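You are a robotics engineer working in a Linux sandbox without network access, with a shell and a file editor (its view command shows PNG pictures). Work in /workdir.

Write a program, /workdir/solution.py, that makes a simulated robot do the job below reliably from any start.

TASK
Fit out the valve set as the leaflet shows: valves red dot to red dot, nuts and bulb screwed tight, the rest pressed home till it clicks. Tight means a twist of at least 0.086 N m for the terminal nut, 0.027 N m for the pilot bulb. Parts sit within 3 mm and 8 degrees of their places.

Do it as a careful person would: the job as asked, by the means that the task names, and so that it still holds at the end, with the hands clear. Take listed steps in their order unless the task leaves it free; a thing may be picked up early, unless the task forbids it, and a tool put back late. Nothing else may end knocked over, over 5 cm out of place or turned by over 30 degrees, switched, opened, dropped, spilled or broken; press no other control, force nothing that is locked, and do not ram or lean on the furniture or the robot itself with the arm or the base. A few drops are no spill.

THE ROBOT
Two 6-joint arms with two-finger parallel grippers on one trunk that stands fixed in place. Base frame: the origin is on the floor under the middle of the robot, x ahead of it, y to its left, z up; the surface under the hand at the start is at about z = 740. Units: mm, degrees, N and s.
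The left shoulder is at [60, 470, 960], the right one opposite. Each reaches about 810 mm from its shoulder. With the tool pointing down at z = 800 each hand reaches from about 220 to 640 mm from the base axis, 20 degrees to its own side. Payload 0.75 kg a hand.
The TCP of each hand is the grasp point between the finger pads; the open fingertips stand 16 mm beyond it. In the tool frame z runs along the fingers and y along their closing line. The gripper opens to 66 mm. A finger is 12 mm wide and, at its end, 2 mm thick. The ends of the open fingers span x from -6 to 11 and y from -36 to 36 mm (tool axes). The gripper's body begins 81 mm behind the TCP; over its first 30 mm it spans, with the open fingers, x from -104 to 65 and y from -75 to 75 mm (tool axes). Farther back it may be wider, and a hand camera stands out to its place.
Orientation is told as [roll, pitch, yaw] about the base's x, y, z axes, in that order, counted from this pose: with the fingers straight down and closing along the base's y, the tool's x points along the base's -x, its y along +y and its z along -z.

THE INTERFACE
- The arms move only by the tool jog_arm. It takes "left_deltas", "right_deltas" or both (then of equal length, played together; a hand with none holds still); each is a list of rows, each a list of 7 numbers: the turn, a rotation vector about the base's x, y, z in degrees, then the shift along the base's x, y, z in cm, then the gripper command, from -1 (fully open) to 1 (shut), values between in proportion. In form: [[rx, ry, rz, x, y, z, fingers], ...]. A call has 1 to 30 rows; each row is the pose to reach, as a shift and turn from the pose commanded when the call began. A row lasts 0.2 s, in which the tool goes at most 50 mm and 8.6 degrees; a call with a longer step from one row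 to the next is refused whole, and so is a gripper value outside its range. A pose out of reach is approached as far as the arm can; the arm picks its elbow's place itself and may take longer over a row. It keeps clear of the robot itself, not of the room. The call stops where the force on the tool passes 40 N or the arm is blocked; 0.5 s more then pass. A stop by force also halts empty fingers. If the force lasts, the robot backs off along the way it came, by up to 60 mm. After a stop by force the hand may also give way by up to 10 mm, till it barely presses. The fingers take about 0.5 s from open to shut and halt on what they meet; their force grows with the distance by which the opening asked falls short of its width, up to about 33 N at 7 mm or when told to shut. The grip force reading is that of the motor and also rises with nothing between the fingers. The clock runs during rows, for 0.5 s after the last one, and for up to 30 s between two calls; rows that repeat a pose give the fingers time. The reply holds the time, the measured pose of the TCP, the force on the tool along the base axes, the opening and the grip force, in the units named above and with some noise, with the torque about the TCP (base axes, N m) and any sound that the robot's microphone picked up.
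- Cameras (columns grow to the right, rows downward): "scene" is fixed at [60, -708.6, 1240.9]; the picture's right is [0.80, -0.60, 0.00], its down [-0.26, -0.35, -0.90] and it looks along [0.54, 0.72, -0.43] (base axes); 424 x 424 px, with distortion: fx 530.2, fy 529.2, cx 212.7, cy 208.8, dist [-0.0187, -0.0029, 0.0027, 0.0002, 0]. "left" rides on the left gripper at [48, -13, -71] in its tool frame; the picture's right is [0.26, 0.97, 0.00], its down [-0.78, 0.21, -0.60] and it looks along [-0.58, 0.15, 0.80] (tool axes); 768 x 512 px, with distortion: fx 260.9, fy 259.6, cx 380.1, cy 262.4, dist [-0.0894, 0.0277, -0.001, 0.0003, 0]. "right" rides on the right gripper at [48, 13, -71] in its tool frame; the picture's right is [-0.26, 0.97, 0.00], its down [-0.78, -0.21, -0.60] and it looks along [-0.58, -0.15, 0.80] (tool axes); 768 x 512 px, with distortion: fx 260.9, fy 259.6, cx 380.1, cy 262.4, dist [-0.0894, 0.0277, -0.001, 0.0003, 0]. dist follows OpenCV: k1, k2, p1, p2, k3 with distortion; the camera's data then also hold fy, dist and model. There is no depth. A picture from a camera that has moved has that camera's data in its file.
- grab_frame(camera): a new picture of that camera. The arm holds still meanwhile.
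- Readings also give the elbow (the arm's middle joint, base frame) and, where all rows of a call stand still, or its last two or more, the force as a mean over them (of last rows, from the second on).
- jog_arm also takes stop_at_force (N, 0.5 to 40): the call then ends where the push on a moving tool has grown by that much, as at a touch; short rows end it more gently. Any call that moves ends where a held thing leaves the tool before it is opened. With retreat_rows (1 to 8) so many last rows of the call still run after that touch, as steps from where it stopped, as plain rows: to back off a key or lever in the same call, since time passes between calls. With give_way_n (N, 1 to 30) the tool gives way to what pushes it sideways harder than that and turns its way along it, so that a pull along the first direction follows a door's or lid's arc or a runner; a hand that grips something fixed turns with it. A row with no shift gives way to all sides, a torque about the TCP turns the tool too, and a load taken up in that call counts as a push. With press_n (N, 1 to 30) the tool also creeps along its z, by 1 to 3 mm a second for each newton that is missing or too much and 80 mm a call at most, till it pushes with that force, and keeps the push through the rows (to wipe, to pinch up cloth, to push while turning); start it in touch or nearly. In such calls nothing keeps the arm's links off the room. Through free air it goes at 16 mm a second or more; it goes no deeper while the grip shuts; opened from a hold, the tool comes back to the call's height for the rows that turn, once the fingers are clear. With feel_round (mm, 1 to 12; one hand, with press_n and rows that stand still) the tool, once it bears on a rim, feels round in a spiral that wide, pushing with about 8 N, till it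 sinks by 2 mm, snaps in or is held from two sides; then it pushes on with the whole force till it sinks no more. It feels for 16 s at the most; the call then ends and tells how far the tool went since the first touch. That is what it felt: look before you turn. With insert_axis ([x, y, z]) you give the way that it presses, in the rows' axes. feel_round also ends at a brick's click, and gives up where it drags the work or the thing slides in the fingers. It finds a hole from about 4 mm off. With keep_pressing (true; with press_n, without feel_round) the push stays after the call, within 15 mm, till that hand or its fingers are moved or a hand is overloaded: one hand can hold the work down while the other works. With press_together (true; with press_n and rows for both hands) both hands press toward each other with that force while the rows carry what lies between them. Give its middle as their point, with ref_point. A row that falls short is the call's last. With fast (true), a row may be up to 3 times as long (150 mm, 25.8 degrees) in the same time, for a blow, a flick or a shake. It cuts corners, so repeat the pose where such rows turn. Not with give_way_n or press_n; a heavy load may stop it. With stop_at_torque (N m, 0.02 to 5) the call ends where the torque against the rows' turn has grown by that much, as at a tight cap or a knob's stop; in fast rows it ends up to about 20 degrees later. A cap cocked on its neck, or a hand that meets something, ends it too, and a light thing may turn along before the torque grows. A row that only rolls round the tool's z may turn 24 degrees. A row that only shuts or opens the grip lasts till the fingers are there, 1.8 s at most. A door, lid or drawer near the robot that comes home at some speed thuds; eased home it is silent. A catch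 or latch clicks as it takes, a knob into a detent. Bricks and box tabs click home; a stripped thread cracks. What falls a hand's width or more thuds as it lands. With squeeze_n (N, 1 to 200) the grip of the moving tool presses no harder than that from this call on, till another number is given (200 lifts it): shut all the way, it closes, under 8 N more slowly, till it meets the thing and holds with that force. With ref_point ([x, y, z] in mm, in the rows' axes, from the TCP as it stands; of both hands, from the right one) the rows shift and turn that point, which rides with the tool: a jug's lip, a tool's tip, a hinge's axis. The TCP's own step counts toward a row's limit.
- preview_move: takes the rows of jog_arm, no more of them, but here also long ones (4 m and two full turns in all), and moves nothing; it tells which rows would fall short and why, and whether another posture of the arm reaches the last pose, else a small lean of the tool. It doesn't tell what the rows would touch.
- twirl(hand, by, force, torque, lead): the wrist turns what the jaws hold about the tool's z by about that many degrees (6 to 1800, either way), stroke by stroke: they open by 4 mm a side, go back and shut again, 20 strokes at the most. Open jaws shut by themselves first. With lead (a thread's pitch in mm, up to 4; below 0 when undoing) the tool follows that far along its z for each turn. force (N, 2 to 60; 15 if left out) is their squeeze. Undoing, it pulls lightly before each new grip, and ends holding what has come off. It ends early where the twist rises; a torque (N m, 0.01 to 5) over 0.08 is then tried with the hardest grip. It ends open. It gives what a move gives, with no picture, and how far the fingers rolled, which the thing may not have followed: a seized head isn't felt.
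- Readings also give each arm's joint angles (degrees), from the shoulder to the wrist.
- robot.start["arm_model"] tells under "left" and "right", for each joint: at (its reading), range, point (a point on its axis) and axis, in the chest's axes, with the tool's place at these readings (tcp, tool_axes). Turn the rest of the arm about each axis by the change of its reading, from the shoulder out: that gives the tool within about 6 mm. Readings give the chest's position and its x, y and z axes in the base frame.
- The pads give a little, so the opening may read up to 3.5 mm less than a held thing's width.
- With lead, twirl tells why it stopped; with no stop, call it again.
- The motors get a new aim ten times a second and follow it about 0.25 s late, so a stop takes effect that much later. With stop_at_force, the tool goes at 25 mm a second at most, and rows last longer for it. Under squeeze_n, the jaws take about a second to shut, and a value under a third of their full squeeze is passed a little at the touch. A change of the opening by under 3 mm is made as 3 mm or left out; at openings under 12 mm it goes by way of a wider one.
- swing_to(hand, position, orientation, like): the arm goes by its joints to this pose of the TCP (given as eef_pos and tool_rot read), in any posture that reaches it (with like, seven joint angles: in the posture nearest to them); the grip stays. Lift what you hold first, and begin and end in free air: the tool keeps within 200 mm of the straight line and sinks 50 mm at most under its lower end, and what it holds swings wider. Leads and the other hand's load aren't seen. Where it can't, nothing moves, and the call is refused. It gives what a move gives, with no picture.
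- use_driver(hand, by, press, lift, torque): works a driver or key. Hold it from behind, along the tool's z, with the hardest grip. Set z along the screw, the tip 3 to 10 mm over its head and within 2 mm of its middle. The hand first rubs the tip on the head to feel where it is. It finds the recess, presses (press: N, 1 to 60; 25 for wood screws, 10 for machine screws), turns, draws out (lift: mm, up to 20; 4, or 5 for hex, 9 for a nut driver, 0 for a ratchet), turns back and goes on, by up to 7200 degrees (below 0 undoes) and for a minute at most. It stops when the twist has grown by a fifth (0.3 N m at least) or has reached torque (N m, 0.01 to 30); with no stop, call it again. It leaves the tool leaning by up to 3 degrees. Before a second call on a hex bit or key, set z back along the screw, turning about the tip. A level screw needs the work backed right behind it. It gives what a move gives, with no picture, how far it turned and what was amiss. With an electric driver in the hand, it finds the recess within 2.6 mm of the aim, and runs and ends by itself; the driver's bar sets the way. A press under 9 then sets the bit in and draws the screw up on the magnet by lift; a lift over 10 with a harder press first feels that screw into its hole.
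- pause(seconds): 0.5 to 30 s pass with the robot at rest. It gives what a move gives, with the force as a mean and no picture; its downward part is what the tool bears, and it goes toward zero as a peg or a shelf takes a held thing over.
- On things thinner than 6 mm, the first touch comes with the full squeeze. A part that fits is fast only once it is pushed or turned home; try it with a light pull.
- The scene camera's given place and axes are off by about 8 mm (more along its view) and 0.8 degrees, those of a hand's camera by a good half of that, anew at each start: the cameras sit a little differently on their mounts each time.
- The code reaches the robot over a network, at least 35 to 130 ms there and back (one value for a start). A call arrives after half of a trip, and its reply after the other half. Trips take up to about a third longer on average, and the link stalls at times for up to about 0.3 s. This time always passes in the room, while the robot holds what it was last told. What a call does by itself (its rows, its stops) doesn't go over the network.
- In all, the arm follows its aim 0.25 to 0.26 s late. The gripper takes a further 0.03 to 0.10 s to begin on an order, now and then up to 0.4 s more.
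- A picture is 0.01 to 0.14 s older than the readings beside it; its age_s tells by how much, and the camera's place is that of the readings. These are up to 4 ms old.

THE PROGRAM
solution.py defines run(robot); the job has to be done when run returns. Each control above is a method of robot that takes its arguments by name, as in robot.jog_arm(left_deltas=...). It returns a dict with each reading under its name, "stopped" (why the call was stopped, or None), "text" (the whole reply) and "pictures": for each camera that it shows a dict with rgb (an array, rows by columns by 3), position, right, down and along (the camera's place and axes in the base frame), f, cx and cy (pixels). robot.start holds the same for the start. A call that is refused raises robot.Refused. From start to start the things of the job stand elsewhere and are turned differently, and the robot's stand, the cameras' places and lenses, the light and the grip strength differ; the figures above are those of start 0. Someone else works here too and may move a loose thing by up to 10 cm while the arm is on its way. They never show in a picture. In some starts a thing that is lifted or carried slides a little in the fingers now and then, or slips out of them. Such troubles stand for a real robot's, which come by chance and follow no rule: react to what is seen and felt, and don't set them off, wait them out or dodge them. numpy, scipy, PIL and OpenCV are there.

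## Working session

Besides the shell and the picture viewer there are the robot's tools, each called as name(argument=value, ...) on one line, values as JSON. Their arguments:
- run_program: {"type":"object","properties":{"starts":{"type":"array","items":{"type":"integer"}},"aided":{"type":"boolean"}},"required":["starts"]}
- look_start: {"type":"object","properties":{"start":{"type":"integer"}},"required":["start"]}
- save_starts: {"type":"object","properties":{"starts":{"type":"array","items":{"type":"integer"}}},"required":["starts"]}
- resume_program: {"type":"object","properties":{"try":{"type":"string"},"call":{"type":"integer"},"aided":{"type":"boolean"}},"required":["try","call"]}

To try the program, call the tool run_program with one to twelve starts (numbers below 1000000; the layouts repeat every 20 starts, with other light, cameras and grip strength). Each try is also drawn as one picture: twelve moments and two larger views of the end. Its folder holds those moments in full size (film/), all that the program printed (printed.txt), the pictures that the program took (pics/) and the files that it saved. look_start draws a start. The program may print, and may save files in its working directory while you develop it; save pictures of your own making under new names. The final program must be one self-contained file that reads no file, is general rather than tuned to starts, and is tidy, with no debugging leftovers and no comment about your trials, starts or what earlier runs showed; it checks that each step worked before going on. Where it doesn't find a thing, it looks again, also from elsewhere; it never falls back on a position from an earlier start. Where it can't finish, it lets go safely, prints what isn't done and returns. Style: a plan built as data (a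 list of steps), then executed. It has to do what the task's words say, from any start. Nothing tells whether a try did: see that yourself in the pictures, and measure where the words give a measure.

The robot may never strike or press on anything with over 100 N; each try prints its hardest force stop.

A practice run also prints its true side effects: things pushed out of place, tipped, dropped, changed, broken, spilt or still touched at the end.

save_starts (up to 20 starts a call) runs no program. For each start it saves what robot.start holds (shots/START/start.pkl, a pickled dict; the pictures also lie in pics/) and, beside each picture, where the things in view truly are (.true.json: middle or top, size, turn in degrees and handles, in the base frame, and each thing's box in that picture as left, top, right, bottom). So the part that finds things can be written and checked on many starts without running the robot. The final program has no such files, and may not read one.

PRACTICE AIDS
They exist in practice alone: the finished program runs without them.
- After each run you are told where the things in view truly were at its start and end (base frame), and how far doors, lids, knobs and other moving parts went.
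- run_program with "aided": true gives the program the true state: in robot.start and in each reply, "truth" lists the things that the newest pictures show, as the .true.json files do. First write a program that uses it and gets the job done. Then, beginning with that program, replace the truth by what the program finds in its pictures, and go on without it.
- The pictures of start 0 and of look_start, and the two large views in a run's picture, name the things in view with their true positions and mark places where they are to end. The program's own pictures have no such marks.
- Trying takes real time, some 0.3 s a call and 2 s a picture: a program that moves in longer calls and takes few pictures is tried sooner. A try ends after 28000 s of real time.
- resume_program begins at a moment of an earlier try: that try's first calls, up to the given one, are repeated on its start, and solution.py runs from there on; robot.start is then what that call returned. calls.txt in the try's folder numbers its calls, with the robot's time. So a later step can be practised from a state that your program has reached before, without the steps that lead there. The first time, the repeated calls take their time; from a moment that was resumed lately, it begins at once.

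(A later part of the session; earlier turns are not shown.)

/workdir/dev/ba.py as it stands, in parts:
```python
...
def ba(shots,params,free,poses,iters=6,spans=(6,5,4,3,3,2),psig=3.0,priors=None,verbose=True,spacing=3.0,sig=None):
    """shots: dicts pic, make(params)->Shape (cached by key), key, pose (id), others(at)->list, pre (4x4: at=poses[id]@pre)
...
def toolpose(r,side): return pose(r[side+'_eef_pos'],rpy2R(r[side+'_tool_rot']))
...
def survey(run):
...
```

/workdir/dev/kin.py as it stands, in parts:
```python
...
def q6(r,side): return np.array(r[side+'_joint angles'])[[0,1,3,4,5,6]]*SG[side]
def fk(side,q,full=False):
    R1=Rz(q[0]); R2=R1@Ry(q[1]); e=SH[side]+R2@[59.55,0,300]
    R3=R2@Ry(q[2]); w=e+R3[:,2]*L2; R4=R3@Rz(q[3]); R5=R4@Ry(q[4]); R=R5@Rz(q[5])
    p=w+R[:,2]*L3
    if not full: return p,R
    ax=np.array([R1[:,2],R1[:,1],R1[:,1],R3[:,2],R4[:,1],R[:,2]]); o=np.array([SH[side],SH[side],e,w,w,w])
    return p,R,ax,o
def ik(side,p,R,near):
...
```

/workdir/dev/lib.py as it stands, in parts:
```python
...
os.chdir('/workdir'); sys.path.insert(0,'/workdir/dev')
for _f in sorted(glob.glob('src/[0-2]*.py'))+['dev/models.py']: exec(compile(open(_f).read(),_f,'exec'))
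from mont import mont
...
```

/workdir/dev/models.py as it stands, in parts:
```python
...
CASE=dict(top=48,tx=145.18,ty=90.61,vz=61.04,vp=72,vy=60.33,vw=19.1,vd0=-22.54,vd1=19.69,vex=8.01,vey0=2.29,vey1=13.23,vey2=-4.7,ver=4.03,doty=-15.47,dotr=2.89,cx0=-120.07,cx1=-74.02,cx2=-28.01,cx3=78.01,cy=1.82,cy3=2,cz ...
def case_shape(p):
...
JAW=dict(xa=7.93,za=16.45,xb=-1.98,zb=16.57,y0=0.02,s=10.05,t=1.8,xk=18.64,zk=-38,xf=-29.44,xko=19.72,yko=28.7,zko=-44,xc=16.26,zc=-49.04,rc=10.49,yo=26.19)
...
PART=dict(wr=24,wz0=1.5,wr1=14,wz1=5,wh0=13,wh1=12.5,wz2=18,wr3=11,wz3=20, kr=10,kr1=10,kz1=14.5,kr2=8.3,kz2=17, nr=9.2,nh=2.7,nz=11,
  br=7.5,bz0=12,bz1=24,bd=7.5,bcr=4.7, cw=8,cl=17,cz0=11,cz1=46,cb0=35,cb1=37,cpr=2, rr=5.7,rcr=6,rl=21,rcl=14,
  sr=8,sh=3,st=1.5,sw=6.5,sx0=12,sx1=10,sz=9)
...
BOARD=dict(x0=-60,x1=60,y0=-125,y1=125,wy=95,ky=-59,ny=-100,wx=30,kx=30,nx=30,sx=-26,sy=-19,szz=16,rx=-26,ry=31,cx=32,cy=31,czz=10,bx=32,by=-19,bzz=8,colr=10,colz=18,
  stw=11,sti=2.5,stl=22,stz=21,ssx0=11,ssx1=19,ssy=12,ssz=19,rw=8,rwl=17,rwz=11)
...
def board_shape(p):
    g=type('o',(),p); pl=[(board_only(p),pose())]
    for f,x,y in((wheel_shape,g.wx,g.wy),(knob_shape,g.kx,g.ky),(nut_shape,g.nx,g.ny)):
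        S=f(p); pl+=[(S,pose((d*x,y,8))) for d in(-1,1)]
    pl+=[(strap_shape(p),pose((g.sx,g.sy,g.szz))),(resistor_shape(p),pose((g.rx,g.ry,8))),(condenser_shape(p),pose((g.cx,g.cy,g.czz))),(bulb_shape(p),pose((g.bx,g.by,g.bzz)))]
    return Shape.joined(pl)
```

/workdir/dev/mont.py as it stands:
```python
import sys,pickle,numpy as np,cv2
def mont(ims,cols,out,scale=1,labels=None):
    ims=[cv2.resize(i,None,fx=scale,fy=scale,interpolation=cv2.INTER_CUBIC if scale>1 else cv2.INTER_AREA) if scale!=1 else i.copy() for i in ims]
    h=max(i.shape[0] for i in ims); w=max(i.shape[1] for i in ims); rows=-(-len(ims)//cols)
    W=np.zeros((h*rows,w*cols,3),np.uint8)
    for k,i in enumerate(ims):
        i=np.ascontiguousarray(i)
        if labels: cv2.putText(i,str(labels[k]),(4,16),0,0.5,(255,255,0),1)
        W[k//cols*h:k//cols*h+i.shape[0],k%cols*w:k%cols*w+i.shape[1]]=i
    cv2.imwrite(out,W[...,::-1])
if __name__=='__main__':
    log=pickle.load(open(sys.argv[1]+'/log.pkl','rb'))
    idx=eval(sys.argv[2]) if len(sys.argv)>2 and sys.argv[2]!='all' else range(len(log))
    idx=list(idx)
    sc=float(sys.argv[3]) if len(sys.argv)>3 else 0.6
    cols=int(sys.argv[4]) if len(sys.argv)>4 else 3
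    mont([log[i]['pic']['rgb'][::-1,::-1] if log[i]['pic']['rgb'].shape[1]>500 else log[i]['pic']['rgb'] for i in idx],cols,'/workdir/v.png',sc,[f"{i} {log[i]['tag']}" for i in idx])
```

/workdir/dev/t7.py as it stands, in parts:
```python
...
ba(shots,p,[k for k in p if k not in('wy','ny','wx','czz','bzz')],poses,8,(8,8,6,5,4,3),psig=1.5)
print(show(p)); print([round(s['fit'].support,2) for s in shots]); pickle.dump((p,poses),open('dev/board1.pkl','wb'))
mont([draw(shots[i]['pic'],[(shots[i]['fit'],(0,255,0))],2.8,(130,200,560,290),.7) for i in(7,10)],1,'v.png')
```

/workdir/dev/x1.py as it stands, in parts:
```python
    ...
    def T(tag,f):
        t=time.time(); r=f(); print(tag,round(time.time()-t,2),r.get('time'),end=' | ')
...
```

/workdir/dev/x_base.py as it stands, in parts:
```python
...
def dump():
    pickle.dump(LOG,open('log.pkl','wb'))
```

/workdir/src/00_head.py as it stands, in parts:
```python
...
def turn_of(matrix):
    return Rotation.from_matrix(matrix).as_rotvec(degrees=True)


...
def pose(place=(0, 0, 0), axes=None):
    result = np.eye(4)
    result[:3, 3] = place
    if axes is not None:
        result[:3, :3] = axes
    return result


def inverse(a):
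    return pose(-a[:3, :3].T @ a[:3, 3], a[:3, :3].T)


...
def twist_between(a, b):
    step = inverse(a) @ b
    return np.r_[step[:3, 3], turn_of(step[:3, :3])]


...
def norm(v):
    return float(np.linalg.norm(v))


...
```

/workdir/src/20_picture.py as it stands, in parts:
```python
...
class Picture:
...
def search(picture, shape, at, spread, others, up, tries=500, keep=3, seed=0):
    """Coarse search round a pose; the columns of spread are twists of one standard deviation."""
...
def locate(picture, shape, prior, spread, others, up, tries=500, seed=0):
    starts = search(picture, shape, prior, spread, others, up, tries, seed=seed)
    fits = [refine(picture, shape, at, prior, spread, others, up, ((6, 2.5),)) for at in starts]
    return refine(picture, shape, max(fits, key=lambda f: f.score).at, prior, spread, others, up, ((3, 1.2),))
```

View /workdir/v.png

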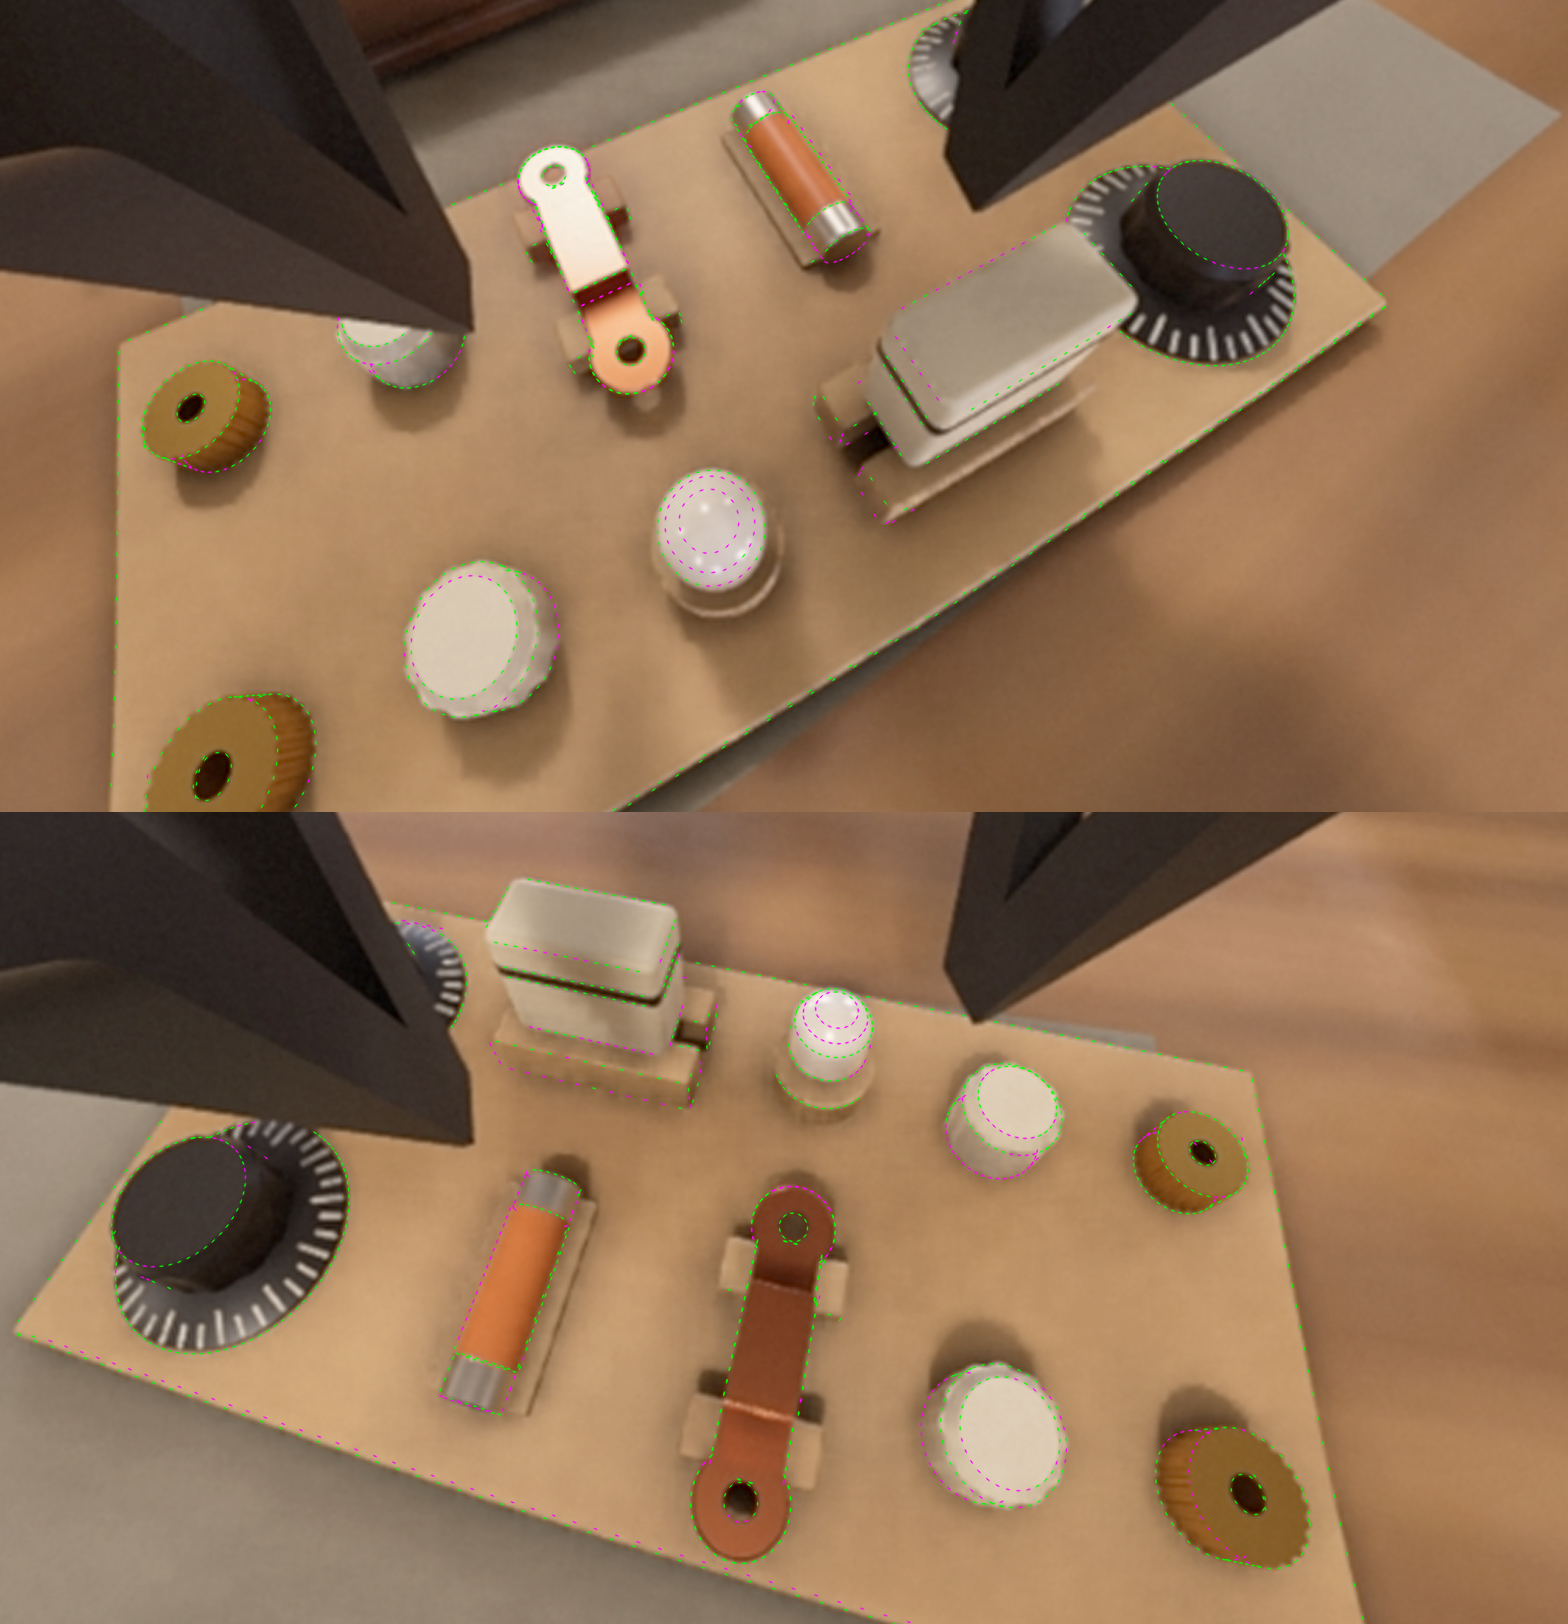

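```bash
cd /workdir/dev && python3 - <<'E'
import re,pickle
p,_=pickle.load(open('board1.pkl','rb'))
p.update(st=1.5,sx0=10,sx1=10.01,sz=8.5,szz=16,cb0=35,cb1=36.6,cpr=2,cz0=11,ssz=19,stz=21,wz2=17,wz3=20,wr=24.1)
s=open('models.py').read()
def rep(s,name):
    m=re.search(name+r'=dict\(.*?\)\n',s,re.S); keys=re.findall(r'(\w+)=',m.group(0))[1:]
    return s.replace(m.group(0),name+'=dict('+','.join('%s=%g'%(k,round(float(p[k]),2)) for k in keys)+')\n')
open('models.py','w').write(rep(rep(s,'PART'),'BOARD'))
E
cat > t8.py <<'E'
from ba import *
import kin
log=survey('runs/005_start14'); 
_,pb=pickle.load(open('dev/board1.pkl','rb')); _,pc=pickle.load(open('dev/case3.pkl','rb'))
B=board_shape({**PART,**BOARD}); C=case_shape(CASE)
WB=pose((500,-240,740),rz(-94))@pose((26,19,0)); WC=pose((495,4,740),rz(-91))
for i in (0,6,7,8,14,17,20,22,26):
    e=log[i]; pic=e['P']; up=pic.told[2,:3]
    b=pb[i] if i in pb else pc[i]@inverse(WC)@WB; c=pc[i] if i in pc else pb[i]@inverse(WB)@WC
    sp=np.diag([3,3,3,.7,.7,.7])
    fb=locate(pic,B,b,sp,e['others']+[(C,c)],up,1500); fc=locate(pic,C,c,sp,e['others']+[(B,b)],up,1500)
    print(i,'%.2f %.2f'%(fb.support,fc.support),twist_between(WC,WB@inverse(fb.at)@fc.at))
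out=[]
for i in sorted({**pb,**pc}):
    e=log[i]; side=e['side']; T=(WB@inverse(pb[i]) if i in pb else WC@pose((0,0,4))@inverse(pc[i]))@e['toolincam']
    q=kin.q6(e['read'],side); qt=kin.ik(side,T[:3,3],T[:3,:3],q); qr=kin.ik(side,e['tool'][:3,3],e['tool'][:3,:3],q)
    print(i,side[0],q.round(0),'dq',qt-qr,'dp',T[:3,3]-e['tool'][:3,3],'dr',turn_of(T[:3,:3]@e['tool'][:3,:3].T))
    out.append((i,side,qr,T,e['tool']))
pickle.dump(out,open('dev/err1.pkl','wb'))
E
python3 t8.py
```

```text
0 0.60 0.54 [ 0.83  0.95  5.21  0.27 -0.1  -0.65]
6 0.52 0.56 [ 2.07  0.21  4.4   0.42  0.05 -0.32]
7 0.53 0.62 [ 0.39  0.1   4.27 -0.21 -0.02 -0.35]
8 0.55 0.59 [ 0.18 -0.12  5.62 -0.08  0.35 -0.23]
14 0.42 0.63 [ 0.35  0.51  4.95  0.45  0.16 -0.31]
17 0.43 0.71 [ 0.1   0.53  4.99 -0.14  0.22 -0.41]
20 0.42 0.73 [-0.21 -3.45  6.71  0.29  0.5   0.19]
22 0.37 0.68 [-0.69 -3.34 10.62 -0.51  0.73 -0.32]
26 0.00 0.66 [ 0.   -0.01 -0.   -0.01 -0.   -0.  ]
0 r [24. 31. 72.  0. 78. 24.] dq [-0.46 -0.74  1.04  1.35 -1.15  4.72] dp [-0.49  0.4   1.19] dr [ 1.5  -0.19 -5.5 ]
1 r [22. 43. 63.  0. 74. 22.] dq [-0.24 -0.56  0.85  1.03 -0.94  5.05] dp [-0.35  1.16  1.02] dr [ 1.12 -0.18 -5.59]
2 r [ 27.  26. 100.   0.  54.  27.] dq [-0.35 -0.43  0.47  1.39 -0.71  4.68] dp [-0.23  1.37  1.22] dr [ 1.23 -0.04 -5.87]
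3 r [24. 35. 83.  0. 62. 24.] dq [-0.35 -0.5   0.65  1.31 -0.82  4.86] dp [-0.26  0.99  1.27] dr [ 1.3  -0.07 -5.85]
4 r [21. 48. 57.  0. 75. 21.] dq [-0.39 -0.51  0.81  1.25 -0.82  4.92] dp [-0.12  0.44  0.89] dr [ 1.27  0.02 -5.66]
5 r [19. 60. 37.  1. 80. 19.] dq [-0.29 -1.25  2.34  1.09 -1.7   4.89] dp [-0.96  0.38  0.87] dr [ 1.49 -0.03 -5.34]
6 r [ 20.  57.  42.   1.  83. -60.] dq [-0.44 -1.14  2.13  1.26 -1.74  4.81] dp [-0.48 -0.23  0.55] dr [ 1.17 -0.23 -5.52]
7 r [ 23.  39.  77.   1.  67. -58.] dq [-0.44 -0.53  0.83  1.35 -0.99  4.72] dp [-0.16  0.46  0.83] dr [ 1.16 -0.13 -5.78]
8 r [ 26.  30.  97.   1.  56. -54.] dq [-0.52 -0.48  0.72  1.61 -1.07  4.39] dp [0.04 0.68 0.69] dr [ 1.32 -0.14 -5.89]
9 r [27. 29. 98. -1. 54. 88.] dq [-0.26 -0.23  0.14  1.3  -0.44  4.96] dp [0.29 2.06 1.16] dr [ 1.13 -0.05 -5.99]
10 r [24. 37. 79. -1. 64. 84.] dq [-0.24 -0.34  0.47  1.09 -0.76  5.02] dp [0.06 1.54 0.73] dr [ 1.16 -0.19 -5.73]
11 r [21. 53. 47. -1. 80. 81.] dq [-0.28 -0.9   1.63  1.09 -1.48  5.01] dp [-0.52  0.77  0.61] dr [ 1.26 -0.33 -5.49]
14 r [ 42.  58.  16.  -0. 101.  48.] dq [-0.39 -0.17 -1.06  1.46 -0.39  4.74] dp [1.97 3.07 7.72] dr [ 2.48  0.09 -4.71]
15 r [41. 61. 23. -1. 91. 37.] dq [-0.27 -1.77  3.22  1.29 -2.14  4.71] dp [-1.05  1.25  1.57] dr [ 1.77  0.61 -4.83]
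16 r [42. 48. 56. -1. 82. 38.] dq [-0.17 -0.75  1.12  1.08 -1.28  4.76] dp [-1.03  1.96  1.15] dr [ 1.07 -0.31 -5.16]
17 r [38. 61. 29. -1. 94. 34.] dq [-0.18 -1.8   3.27  1.09 -2.34  4.8 ] dp [-1.29  1.49  1.26] dr [ 1.26 -0.21 -4.95]
18 r [35. 65. 21. -1. 85. 31.] dq [ -0.7    5.04 -10.27   2.38   5.87   4.35] dp [0.51 1.1  0.63] dr [ 2.13  2.23 -4.77]
19 r [40. 62. 31. -2. 67. 18.] dq [-0.19 -1.86  3.44  1.03 -2.55  4.89] dp [-1.12  0.63  2.32] dr [ 2.81  0.95 -4.75]
20 r [45. 62. 30. -2. 84. 21.] dq [-0.23 -1.82  3.26  1.19 -2.37  4.79] dp [-1.29  1.16  1.87] dr [ 1.88  0.37 -4.97]
21 r [49. 60. 34. -2. 89. 25.] dq [-0.17 -1.6   2.81  1.13 -2.12  4.8 ] dp [-1.79  1.33  1.53] dr [ 1.42  0.09 -5.01]
22 r [ 45.  45.  64.  -4.  74. -38.] dq [-0.3  -0.82  1.26  1.2  -1.42  4.59] dp [-0.88  0.99  1.07] dr [ 1.61 -0.14 -5.18]
23 r [ 40.  53.  43.  -4.  80. -43.] dq [-0.38 -0.93  1.61  1.39 -1.56  4.46] dp [-0.28  0.93  0.88] dr [ 1.99  0.22 -4.92]
24 r [42. 48. 58.  1. 80. 78.] dq [-0.2  -0.55  0.76  1.17 -1.    4.63] dp [-0.7   2.25  1.37] dr [ 0.94 -0.01 -5.16]
25 r [ 44.  27. 108. -26.   6.  31.] dq [-0.35 -0.41  0.7   1.2  -1.34  4.57] dp [ 0.19 -0.94  2.17] dr [ 3.82  2.2  -4.21]
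26 r [45. 39. 82. -8. 17. 14.] dq [-0.23 -0.54  0.97  1.31 -1.47  4.57] dp [ 0.05 -0.69  2.56] dr [ 3.86  2.11 -4.18]
33 l [-43.  47.  39.  -0.  85. -43.] dq [-0.47 -1.94  3.55  0.15 -3.39 -2.15] dp [-2.29 -3.77  1.33] dr [-1.38 -1.13  1.66]
34 l [-42.  54.  36.  -1.  82. -32.] dq [-0.49 -2.49  4.78  0.28 -4.24 -2.16] dp [-2.31 -3.57  0.98] dr [-1.32 -1.42  1.67]
35 l [-42.  44.  63.  -1.  74. -32.] dq [-0.54 -1.34  2.39  0.16 -2.96 -2.3 ] dp [-2.42 -3.9   0.61] dr [-1.17 -1.51  1.73]
36 l [-38.  56.  39.  -1.  86. -29.] dq [-0.49 -2.42  4.56  0.23 -4.07 -2.17] dp [-2.36 -3.37  0.64] dr [-1.02 -1.62  1.7 ]
37 l [-35.  56.  38.  -1.  73. -25.] dq [-0.23 -1.89  3.52 -0.19 -3.13 -1.8 ] dp [-1.6  -2.7   1.93] dr [-1.35 -0.84  1.59]
38 l [-40.  57.  38.  -1.  62. -10.] dq [-0.45 -2.51  4.94  0.42 -4.43 -2.24] dp [-2.73 -2.66  2.41] dr [-1.65 -1.18  1.62]
39 l [-45.  56.  41.  -1.  74. -14.] dq [-0.45 -2.1   4.1   0.17 -4.   -2.14] dp [-2.25 -3.61  1.12] dr [-1.53 -1.27  1.68]
40 l [-49.  56.  40.  -1.  83. -18.] dq [-0.47 -1.77  3.36  0.06 -3.45 -2.2 ] dp [-2.37 -4.17  0.6 ] dr [-1.39 -1.21  1.77]
41 l [-44.  25. 109. -28.   3.  28.] dq [-0.68 -0.69  1.55 -3.83 -2.97  1.68] dp [-2.17  0.36  3.14] dr [-1.56 -0.88  1.89]
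```

```bash
cd /workdir/dev && cat > t9.py <<'E'
from ba import *
import kin
log=pickle.load(open('runs/005_start14/log.pkl','rb')); out=pickle.load(open('dev/err1.pkl','rb'))
st=pickle.load(open('shots/14/start.pkl','rb'))
N={s:inverse(toolpose(st,s))@Picture(st['pictures'][s]).told for s in('left','right')}
for side in('right','left'):
    A=[];b=[];ids=[]
    for i,s,q,T,tool in out:
        if s!=side: continue
        t2=Picture(log[i]['pic']).told@inverse(N[side]); 
        if norm(twist_between(tool,t2))>.5: print('moved',i,twist_between(tool,t2),log[i]['pic']['age_s'])
        q=kin.ik(side,t2[:3,3],t2[:3,:3],kin.q6(log[i]['read'],side)); q=kin.q6(log[i]['read'],side); p,R,ax,o=kin.fk(side,q,True)
        J=np.r_[np.cross(ax,p-o).T*RAD,ax.T]
        pts=[(o[1]+o[2])/2,(o[2]+o[3])/2,p-R[:,2]*110]; m=[.9,.9,.9]
        tau=np.array([sum(mm*9.81e-3*np.cross(pt-o[j],[0,0,-1])@ax[j] for mm,pt,l in zip(m,pts,(1,2,5)) if l>=j) for j in range(6)])
        fx=np.zeros((6,4)); 
        if i>12:
            d=p-[495,4,740]; fx=np.array([[1,0,0,-d[1]*RAD],[0,1,0,d[0]*RAD],[0,0,1,0],[0]*4,[0]*4,[0,0,0,1]])
        A.append(np.c_[J,np.r_[np.eye(3),np.zeros((3,3))],np.r_[R,np.zeros((3,3))],np.r_[np.zeros((3,3)),R],(J*tau)[:,[1,2,4]],fx]); b.append(np.r_[T[:3,3]-t2[:3,3],turn_of(T[:3,:3]@t2[:3,:3].T)]); ids.append(i)
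    A=np.array(A);b=np.array(b); w=np.array([1,1,1,3,3,3])/.4
    for name,pr in(('joints+base+fix',[1,1,1,3,3,5]+[3]*3+[1e-3]*6+[1e-3]*3+[1,1,1.5,.5]),('+tool',[1,1,1,3,3,5]+[3]*3+[3]*3+[1]*3+[1e-3]*3+[1,1,1.5,.5]),('+flex',[1,1,1,3,3,5]+[3]*3+[3]*3+[1]*3+[.1,.2,1]+[1,1,1.5,.5]),('flex no base',[1,1,1,3,3,5]+[1e-3]*3+[1e-3]*6+[.1,.2,1]+[1,1,1.5,.5])):
        ok=np.array([i not in(14,18) for i in ids])
        M=(A[ok]*w[:,None]).reshape(-1,A.shape[2]); x=np.linalg.solve(M.T@M+np.diag(1/np.array(pr)**2),M.T@(b[ok]*w).ravel()); r=b-A@x
        print(side,name,x,'rms',r[ok].std(0))
    for i,rr in zip(ids,r): print(i,rr)
E
python3 t9.py
```

```text
moved 5 [-0.05  0.41  0.35  0.05 -0.05 -0.04] 0.02
moved 6 [-0.97 -0.51  0.13 -0.05  0.01 -0.01] 0.019
moved 7 [-0.9  -0.29 -0.05 -0.06 -0.03  0.06] 0.045
moved 8 [-1.   -0.5   0.27 -0.02 -0.05  0.03] 0.047
moved 9 [ 0.55  0.21 -0.16  0.03 -0.08  0.05] 0.03
moved 10 [ 0.46 -0.3  -0.08  0.   -0.13 -0.01] 0.032
moved 11 [ 0.48 -0.14 -0.03  0.06 -0.13  0.04] 0.035
moved 14 [-0.62  0.62 -1.3  -0.12 -0.23  0.08] 0.024
moved 19 [-0.47 -0.19  0.17  0.02  0.    0.04] 0.026
moved 20 [-0.73 -0.24 -0.07 -0.01 -0.01  0.06] 0.019
moved 22 [-0.81 -0.66  0.03 -0.06 -0.05  0.01] 0.041
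moved 23 [-0.74 -0.78  0.25 -0.   -0.05  0.04] 0.021
moved 25 [-0.16 -0.37  0.44 -0.05  0.03 -0.04] 0.034
moved 26 [-0.55 -0.23  0.36  0.03 -0.05 -0.04] 0.037
right joints+base+fix [-0.34  0.15 -0.29  1.24 -0.61  4.89 -3.13 -1.73  0.93  0.    0.   -0.   -0.   -0.    0.   -0.   -0.   -0.   -0.52  0.28  0.57  0.33] rms [0.44 0.59 0.24 0.1  0.15 0.06]
right +tool [-0.37  0.22 -0.36  1.24 -0.59  4.67 -2.94 -2.06  0.49  0.65  0.77 -0.73 -0.   -0.03  0.19 -0.   -0.   -0.   -0.15  0.43  0.77  0.33] rms [0.19 0.23 0.18 0.1  0.15 0.06]
right +flex [-0.38  0.52 -0.5   1.26 -0.61  4.65 -3.16 -2.07  0.19  0.68  0.75 -1.77  0.01 -0.02  0.19 -0.02  0.02 -0.5  -0.05  0.35  0.66  0.32] rms [0.16 0.22 0.18 0.1  0.13 0.06]
right flex no base [-0.38 -0.28 -0.4   1.25 -0.89  4.83 -0.   -0.   -0.    0.    0.    0.   -0.   -0.    0.   -0.03  0.32 -0.52 -2.    0.44  0.33  0.29] rms [0.73 0.71 0.37 0.1  0.16 0.05]
0 [-0.03 -0.32  1.19  0.26 -0.12 -0.03]
1 [-0.5   0.42  0.13 -0.15 -0.03 -0.04]
2 [0.01 0.56 0.13 0.13 0.16 0.06]
3 [-0.21  0.42 -0.07  0.05  0.11  0.  ]
4 [-0.44  0.08 -0.18 -0.05  0.19 -0.09]
5 [-1.83 -0.61 -0.21 -0.07  0.03 -0.02]
6 [-1.67 -1.8  -0.6   0.07 -0.13 -0.11]
7 [-0.43 -1.02 -0.31  0.07 -0.    0.05]
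8 [-0.61 -0.95 -0.17  0.26  0.1   0.1 ]
9 [ 0.49  0.82 -0.06  0.01  0.26  0.01]
10 [ 0.89  0.77 -0.29 -0.03  0.07 -0.  ]
11 [-0.43 -0.2  -0.54  0.06 -0.15 -0.03]
14 [ 2.01  0.82  4.42  0.72 -0.28 -0.06]
15 [-0.38 -0.47  0.06  0.11 -0.01 -0.05]
16 [ 0.53  0.89  0.1   0.14 -0.29 -0.01]
17 [-0.47 -0.24 -0.2   0.08 -0.27 -0.05]
18 [ 0.53 -0.8  -0.9   0.1   1.63 -0.06]
19 [-0.96 -0.62  0.44  0.09 -0.32 -0.06]
20 [-0.88 -0.33  0.17  0.17 -0.21 -0.02]
21 [-0.59  0.01  0.28  0.18 -0.22 -0.03]
22 [ 0.37 -0.35  0.07  0.15 -0.26  0.06]
23 [ 0.2  -0.88 -0.14  0.2  -0.07  0.11]
24 [ 1.3   0.96  0.09  0.18 -0.13  0.04]
25 [ 0.56  0.42 -0.49 -0.01 -0.13  0.02]
26 [-0.01  0.69 -0.36  0.08 -0.11  0.06]
moved 40 [-0.24 -0.18 -0.44  0.1   0.06 -0.01] 0.029
left joints+base+fix [-0.28 -0.3   0.35  0.09 -1.92 -1.58 -3.93  2.05 -0.83  0.   -0.   -0.   -0.   -0.   -0.   -0.    0.    0.   -0.44  0.23 -0.21  0.39] rms [0.26 0.3  0.42 0.04 0.2  0.04]
left +tool [-0.21 -0.06  0.13  0.08 -1.88 -1.5  -3.27  1.64 -0.22  1.47 -0.26 -0.77 -0.01 -0.08 -0.06  0.    0.   -0.   -0.36  0.18 -0.06  0.34] rms [0.19 0.11 0.18 0.03 0.2  0.04]
left +flex [-0.2  -0.14  0.01  0.08 -1.89 -1.49 -3.16  1.56 -0.48  1.51 -0.4  -0.62 -0.01 -0.07 -0.06 -0.    0.05  0.   -0.35  0.17 -0.12  0.33] rms [0.19 0.13 0.18 0.03 0.19 0.04]
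left flex no base [-0.4  -0.15 -0.29  0.1  -2.05 -1.56 -0.    0.   -0.    0.    0.   -0.    0.   -0.   -0.   -0.04  0.26  0.01 -2.76  2.63 -1.41  0.52] rms [0.29 0.29 0.36 0.04 0.19 0.04]
33 [ 0.13 -0.47  0.27 -0.    0.01  0.01]
34 [-0.36 -0.02  0.06  0.03 -0.16  0.  ]
35 [ 0.18 -0.47  0.61 -0.01 -0.07  0.03]
36 [-0.48  0.12  0.39  0.02 -0.14  0.03]
37 [ 0.26  0.21  0.   -0.03  0.46 -0.07]
38 [-0.23  0.29 -0.43 -0.09 -0.21  0.  ]
39 [-0.22  0.26 -0.23 -0.1  -0.13 -0.01]
40 [-0.12  0.35 -0.3  -0.   -0.04  0.06]
41 [ 0.41  0.16 -0.49 -0.03 -0.08 -0.08]
```

```bash
cd /workdir
cd dev; cat > t10.py <<'E'
from lib import *
log=pickle.load(open('runs/005_start14/log.pkl','rb'))
mont([(((log[i]['pic']['rgb'][::-1,::-1]/255.)**.7)*255).astype('u1')[100:] for i in range(43,52)],2,'v.png',1.15,list(range(43,52)))
for n in (0,1,2,7):
    st=pickle.load(open(f'shots/{n}/start.pkl','rb')); print({k:v for k,v in st.items() if 'chest' in k}); print(st['arm_model']['right'])
E
python3 t10.py
```

```text
{'chest position': [-0.0, -0.2, 960.0], 'chest axes': [[1.0, -0.0002, 0.0], [0.0002, 1.0, 0.0], [0.0, 0.0, 1.0]]}
{'at': [41.73, 11.99, 0.0, 82.13, 0.07, 87.19, 41.46], 'range': [[-175.0, 175.0], [-104.0, 70.0], [0.0, 0.0], [2.0, 178.0], [-175.0, 175.0], [-105.0, 126.0], [-175.0, 175.0]], 'point': [[60.0, -470.0, -48.1], [60.0, -470.0, 0.0], [60.0, -470.0, 0.0], [150.0, -389.8, 281.1], [298.9, -257.0, 266.7], [373.3, -190.6, 259.5], [371.4, -192.1, 154.8]], 'axis': [[0.0, 0.0, 1.0], [-0.6656, 0.7463, 0.0], [0.0, 0.0, 0.0], [-0.6656, 0.7463, 0.0], [0.7444, 0.6639, -0.0719], [-0.6655, 0.7464, 0.0013], [-0.0179, -0.0142, -0.9997]], 'slides': [False, False, False, False, False, False, False], 'tcp': [369.8, -193.4, 59.8], 'tool_axes': [[-0.9998, -0.0036, 0.0171], [-0.0038, 0.9999, -0.0142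], [-0.0171, -0.0142, -0.9998]]}
{'chest position': [-0.1, -0.0, 960.0], 'chest axes': [[1.0, 0.0, 0.0], [0.0, 1.0, 0.0], [0.0, 0.0, 1.0]]}
{'at': [51.81, 15.74, 0.0, 74.95, 0.09, 90.51, 51.54], 'range': [[-175.0, 175.0], [-104.0, 70.0], [0.0, 0.0], [2.0, 178.0], [-175.0, 175.0], [-105.0, 126.0], [-175.0, 175.0]], 'point': [[60.0, -470.0, -48.1], [60.0, -470.0, 0.0], [60.0, -470.0, 0.0], [145.8, -361.0, 272.6], [269.4, -203.8, 270.2], [331.2, -125.2, 269.0], [329.7, -126.8, 164.3]], 'axis': [[0.0, 0.0, 1.0], [-0.786, 0.6183, 0.0], [0.0, 0.0, 0.0], [-0.786, 0.6183, 0.0], [0.6182, 0.7859, -0.0121], [-0.7859, 0.6183, 0.0016], [-0.0142, -0.0154, -0.9998]], 'slides': [False, False, False, False, False, False, False], 'tcp': [328.5, -128.3, 69.3], 'tool_axes': [[-0.9999, -0.0037, 0.0134], [-0.0039, 0.9999, -0.0154], [-0.0134, -0.0154, -0.9998]]}
{'chest position': [-0.1, 0.0, 959.9], 'chest axes': [[1.0, 0.0, 0.0], [0.0, 1.0, 0.0], [0.0, 0.0, 1.0]]}
{'at': [39.71, 3.96, 0.0, 91.62, -0.1, 85.53, 39.51], 'range': [[-175.0, 175.0], [-104.0, 70.0], [0.0, 0.0], [2.0, 178.0], [-175.0, 175.0], [-105.0, 126.0], [-175.0, 175.0]], 'point': [[60.0, -470.0, -48.0], [60.0, -470.0, 0.0], [60.0, -470.0, 0.0], [121.6, -418.8, 295.2], [274.8, -291.6, 275.7], [351.3, -228.1, 266.0], [349.9, -229.5, 161.3]], 'axis': [[0.0, 0.0, 1.0], [-0.6389, 0.7693, 0.0], [0.0, 0.0, 0.0], [-0.6389, 0.7693, 0.0], [0.7657, 0.6359, -0.0972], [-0.639, 0.7692, -0.0017], [-0.0138, -0.0137, -0.9998]], 'slides': [False, False, False, False, False, False, False], 'tcp': [348.7, -230.8, 66.3], 'tool_axes': [[-0.9999, -0.0027, 0.013], [-0.0029, 0.9999, -0.0136], [-0.013, -0.0137, -0.9998]]}
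{'chest position': [0.0, -0.1, 960.1], 'chest axes': [[1.0, 0.0, 0.0], [0.0, 1.0, 0.0], [0.0, 0.0, 1.0]]}
{'at': [51.08, 12.16, 0.0, 82.27, 0.08, 86.63, 50.74], 'range': [[-175.0, 175.0], [-104.0, 70.0], [0.0, 0.0], [2.0, 178.0], [-175.0, 175.0], [-105.0, 126.0], [-175.0, 175.0]], 'point': [[60.0, -470.0, -48.1], [60.0, -470.0, 0.0], [60.0, -470.0, 0.0], [136.3, -375.5, 280.7], [261.6, -220.4, 265.3], [324.2, -142.8, 257.6], [322.9, -144.3, 152.8]], 'axis': [[0.0, 0.0, 1.0], [-0.778, 0.6283, 0.0], [0.0, 0.0, 0.0], [-0.778, 0.6283, 0.0], [0.6264, 0.7757, -0.0772], [-0.7779, 0.6284, 0.0014], [-0.0128, -0.0135, -0.9998]], 'slides': [False, False, False, False, False, False, False], 'tcp': [321.7, -145.5, 57.9], 'tool_axes': [[-0.9999, -0.0049, 0.012], [-0.0051, 0.9999, -0.0134], [-0.012, -0.0135, -0.9998]]}
```

View /workdir/v.png

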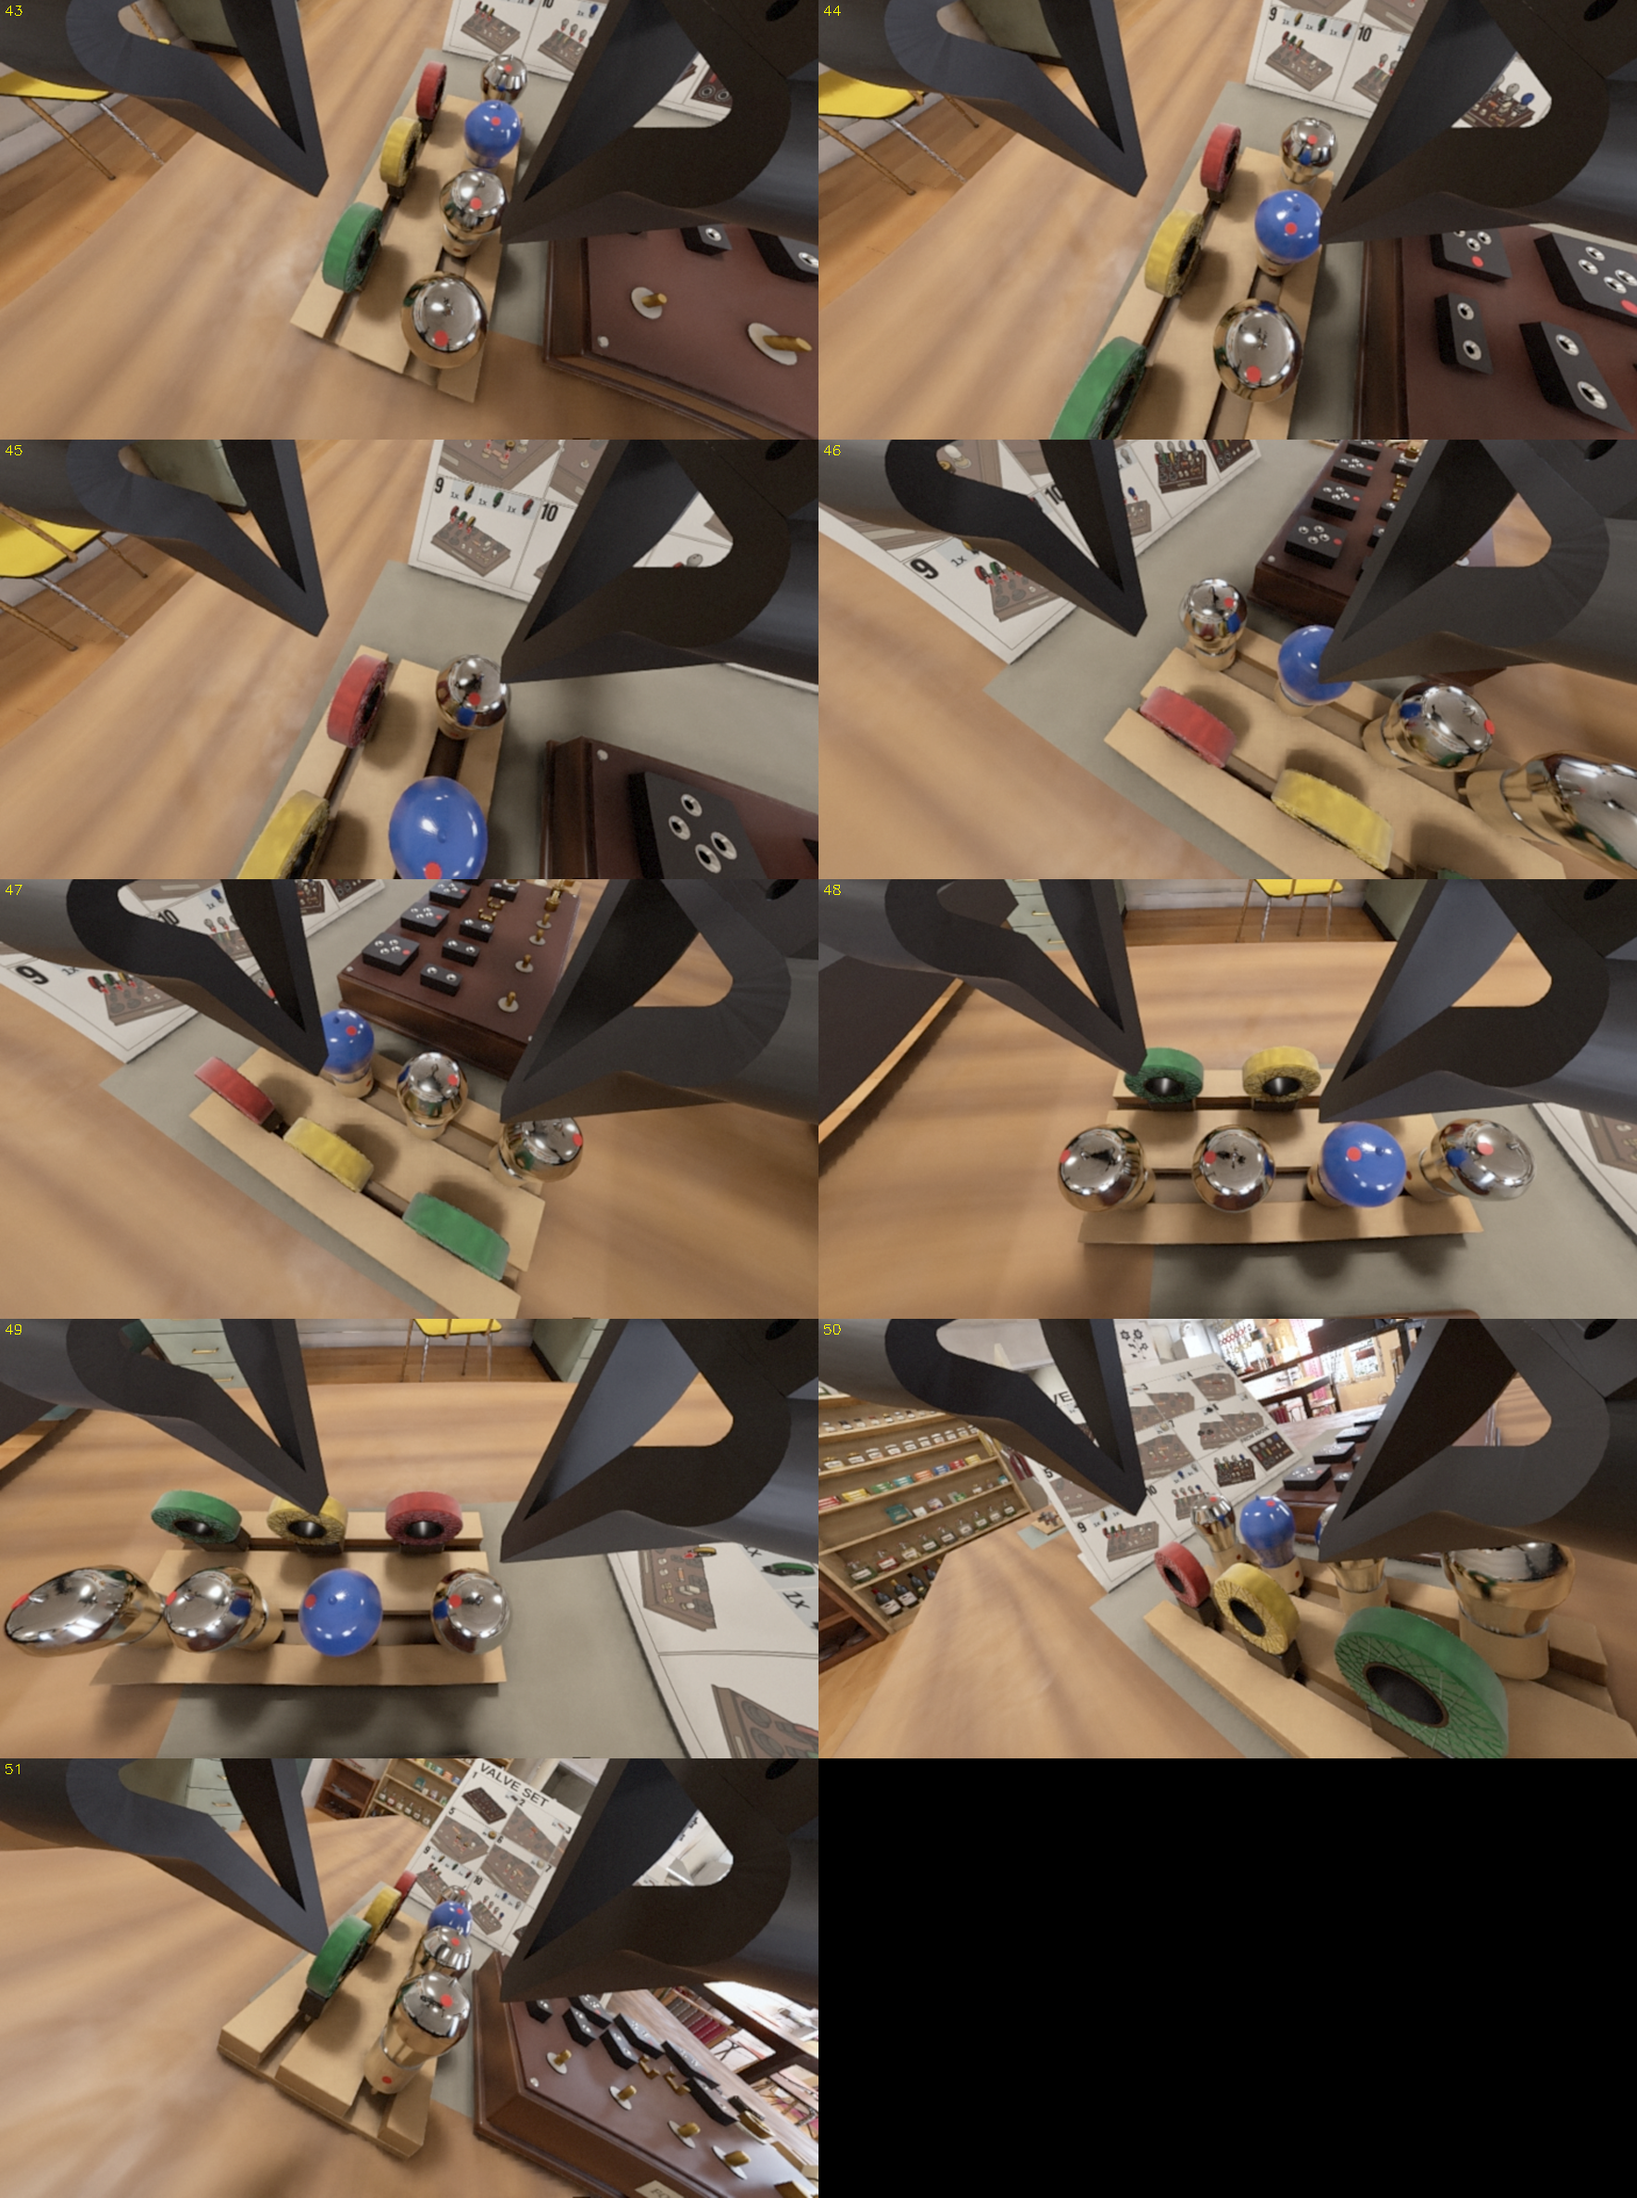

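```bash
cd /workdir/dev; cat > t10.py <<'E'
from lib import *
log=pickle.load(open('runs/005_start14/log.pkl','rb'))
Z=lambda i,x,y,w=260,h=220,s=3.2:cv2.resize((((log[i]['pic']['rgb'][::-1,::-1][y:y+h,x:x+w]/255.)**.6)*255).astype('u1'),None,fx=s,fy=s,interpolation=cv2.INTER_CUBIC)
mont([Z(50,300,220),Z(50,480,290),Z(51,230,220),Z(37,0,230)],2,'v.png')
E
python3 t10.py
```

```text
(no output)
```

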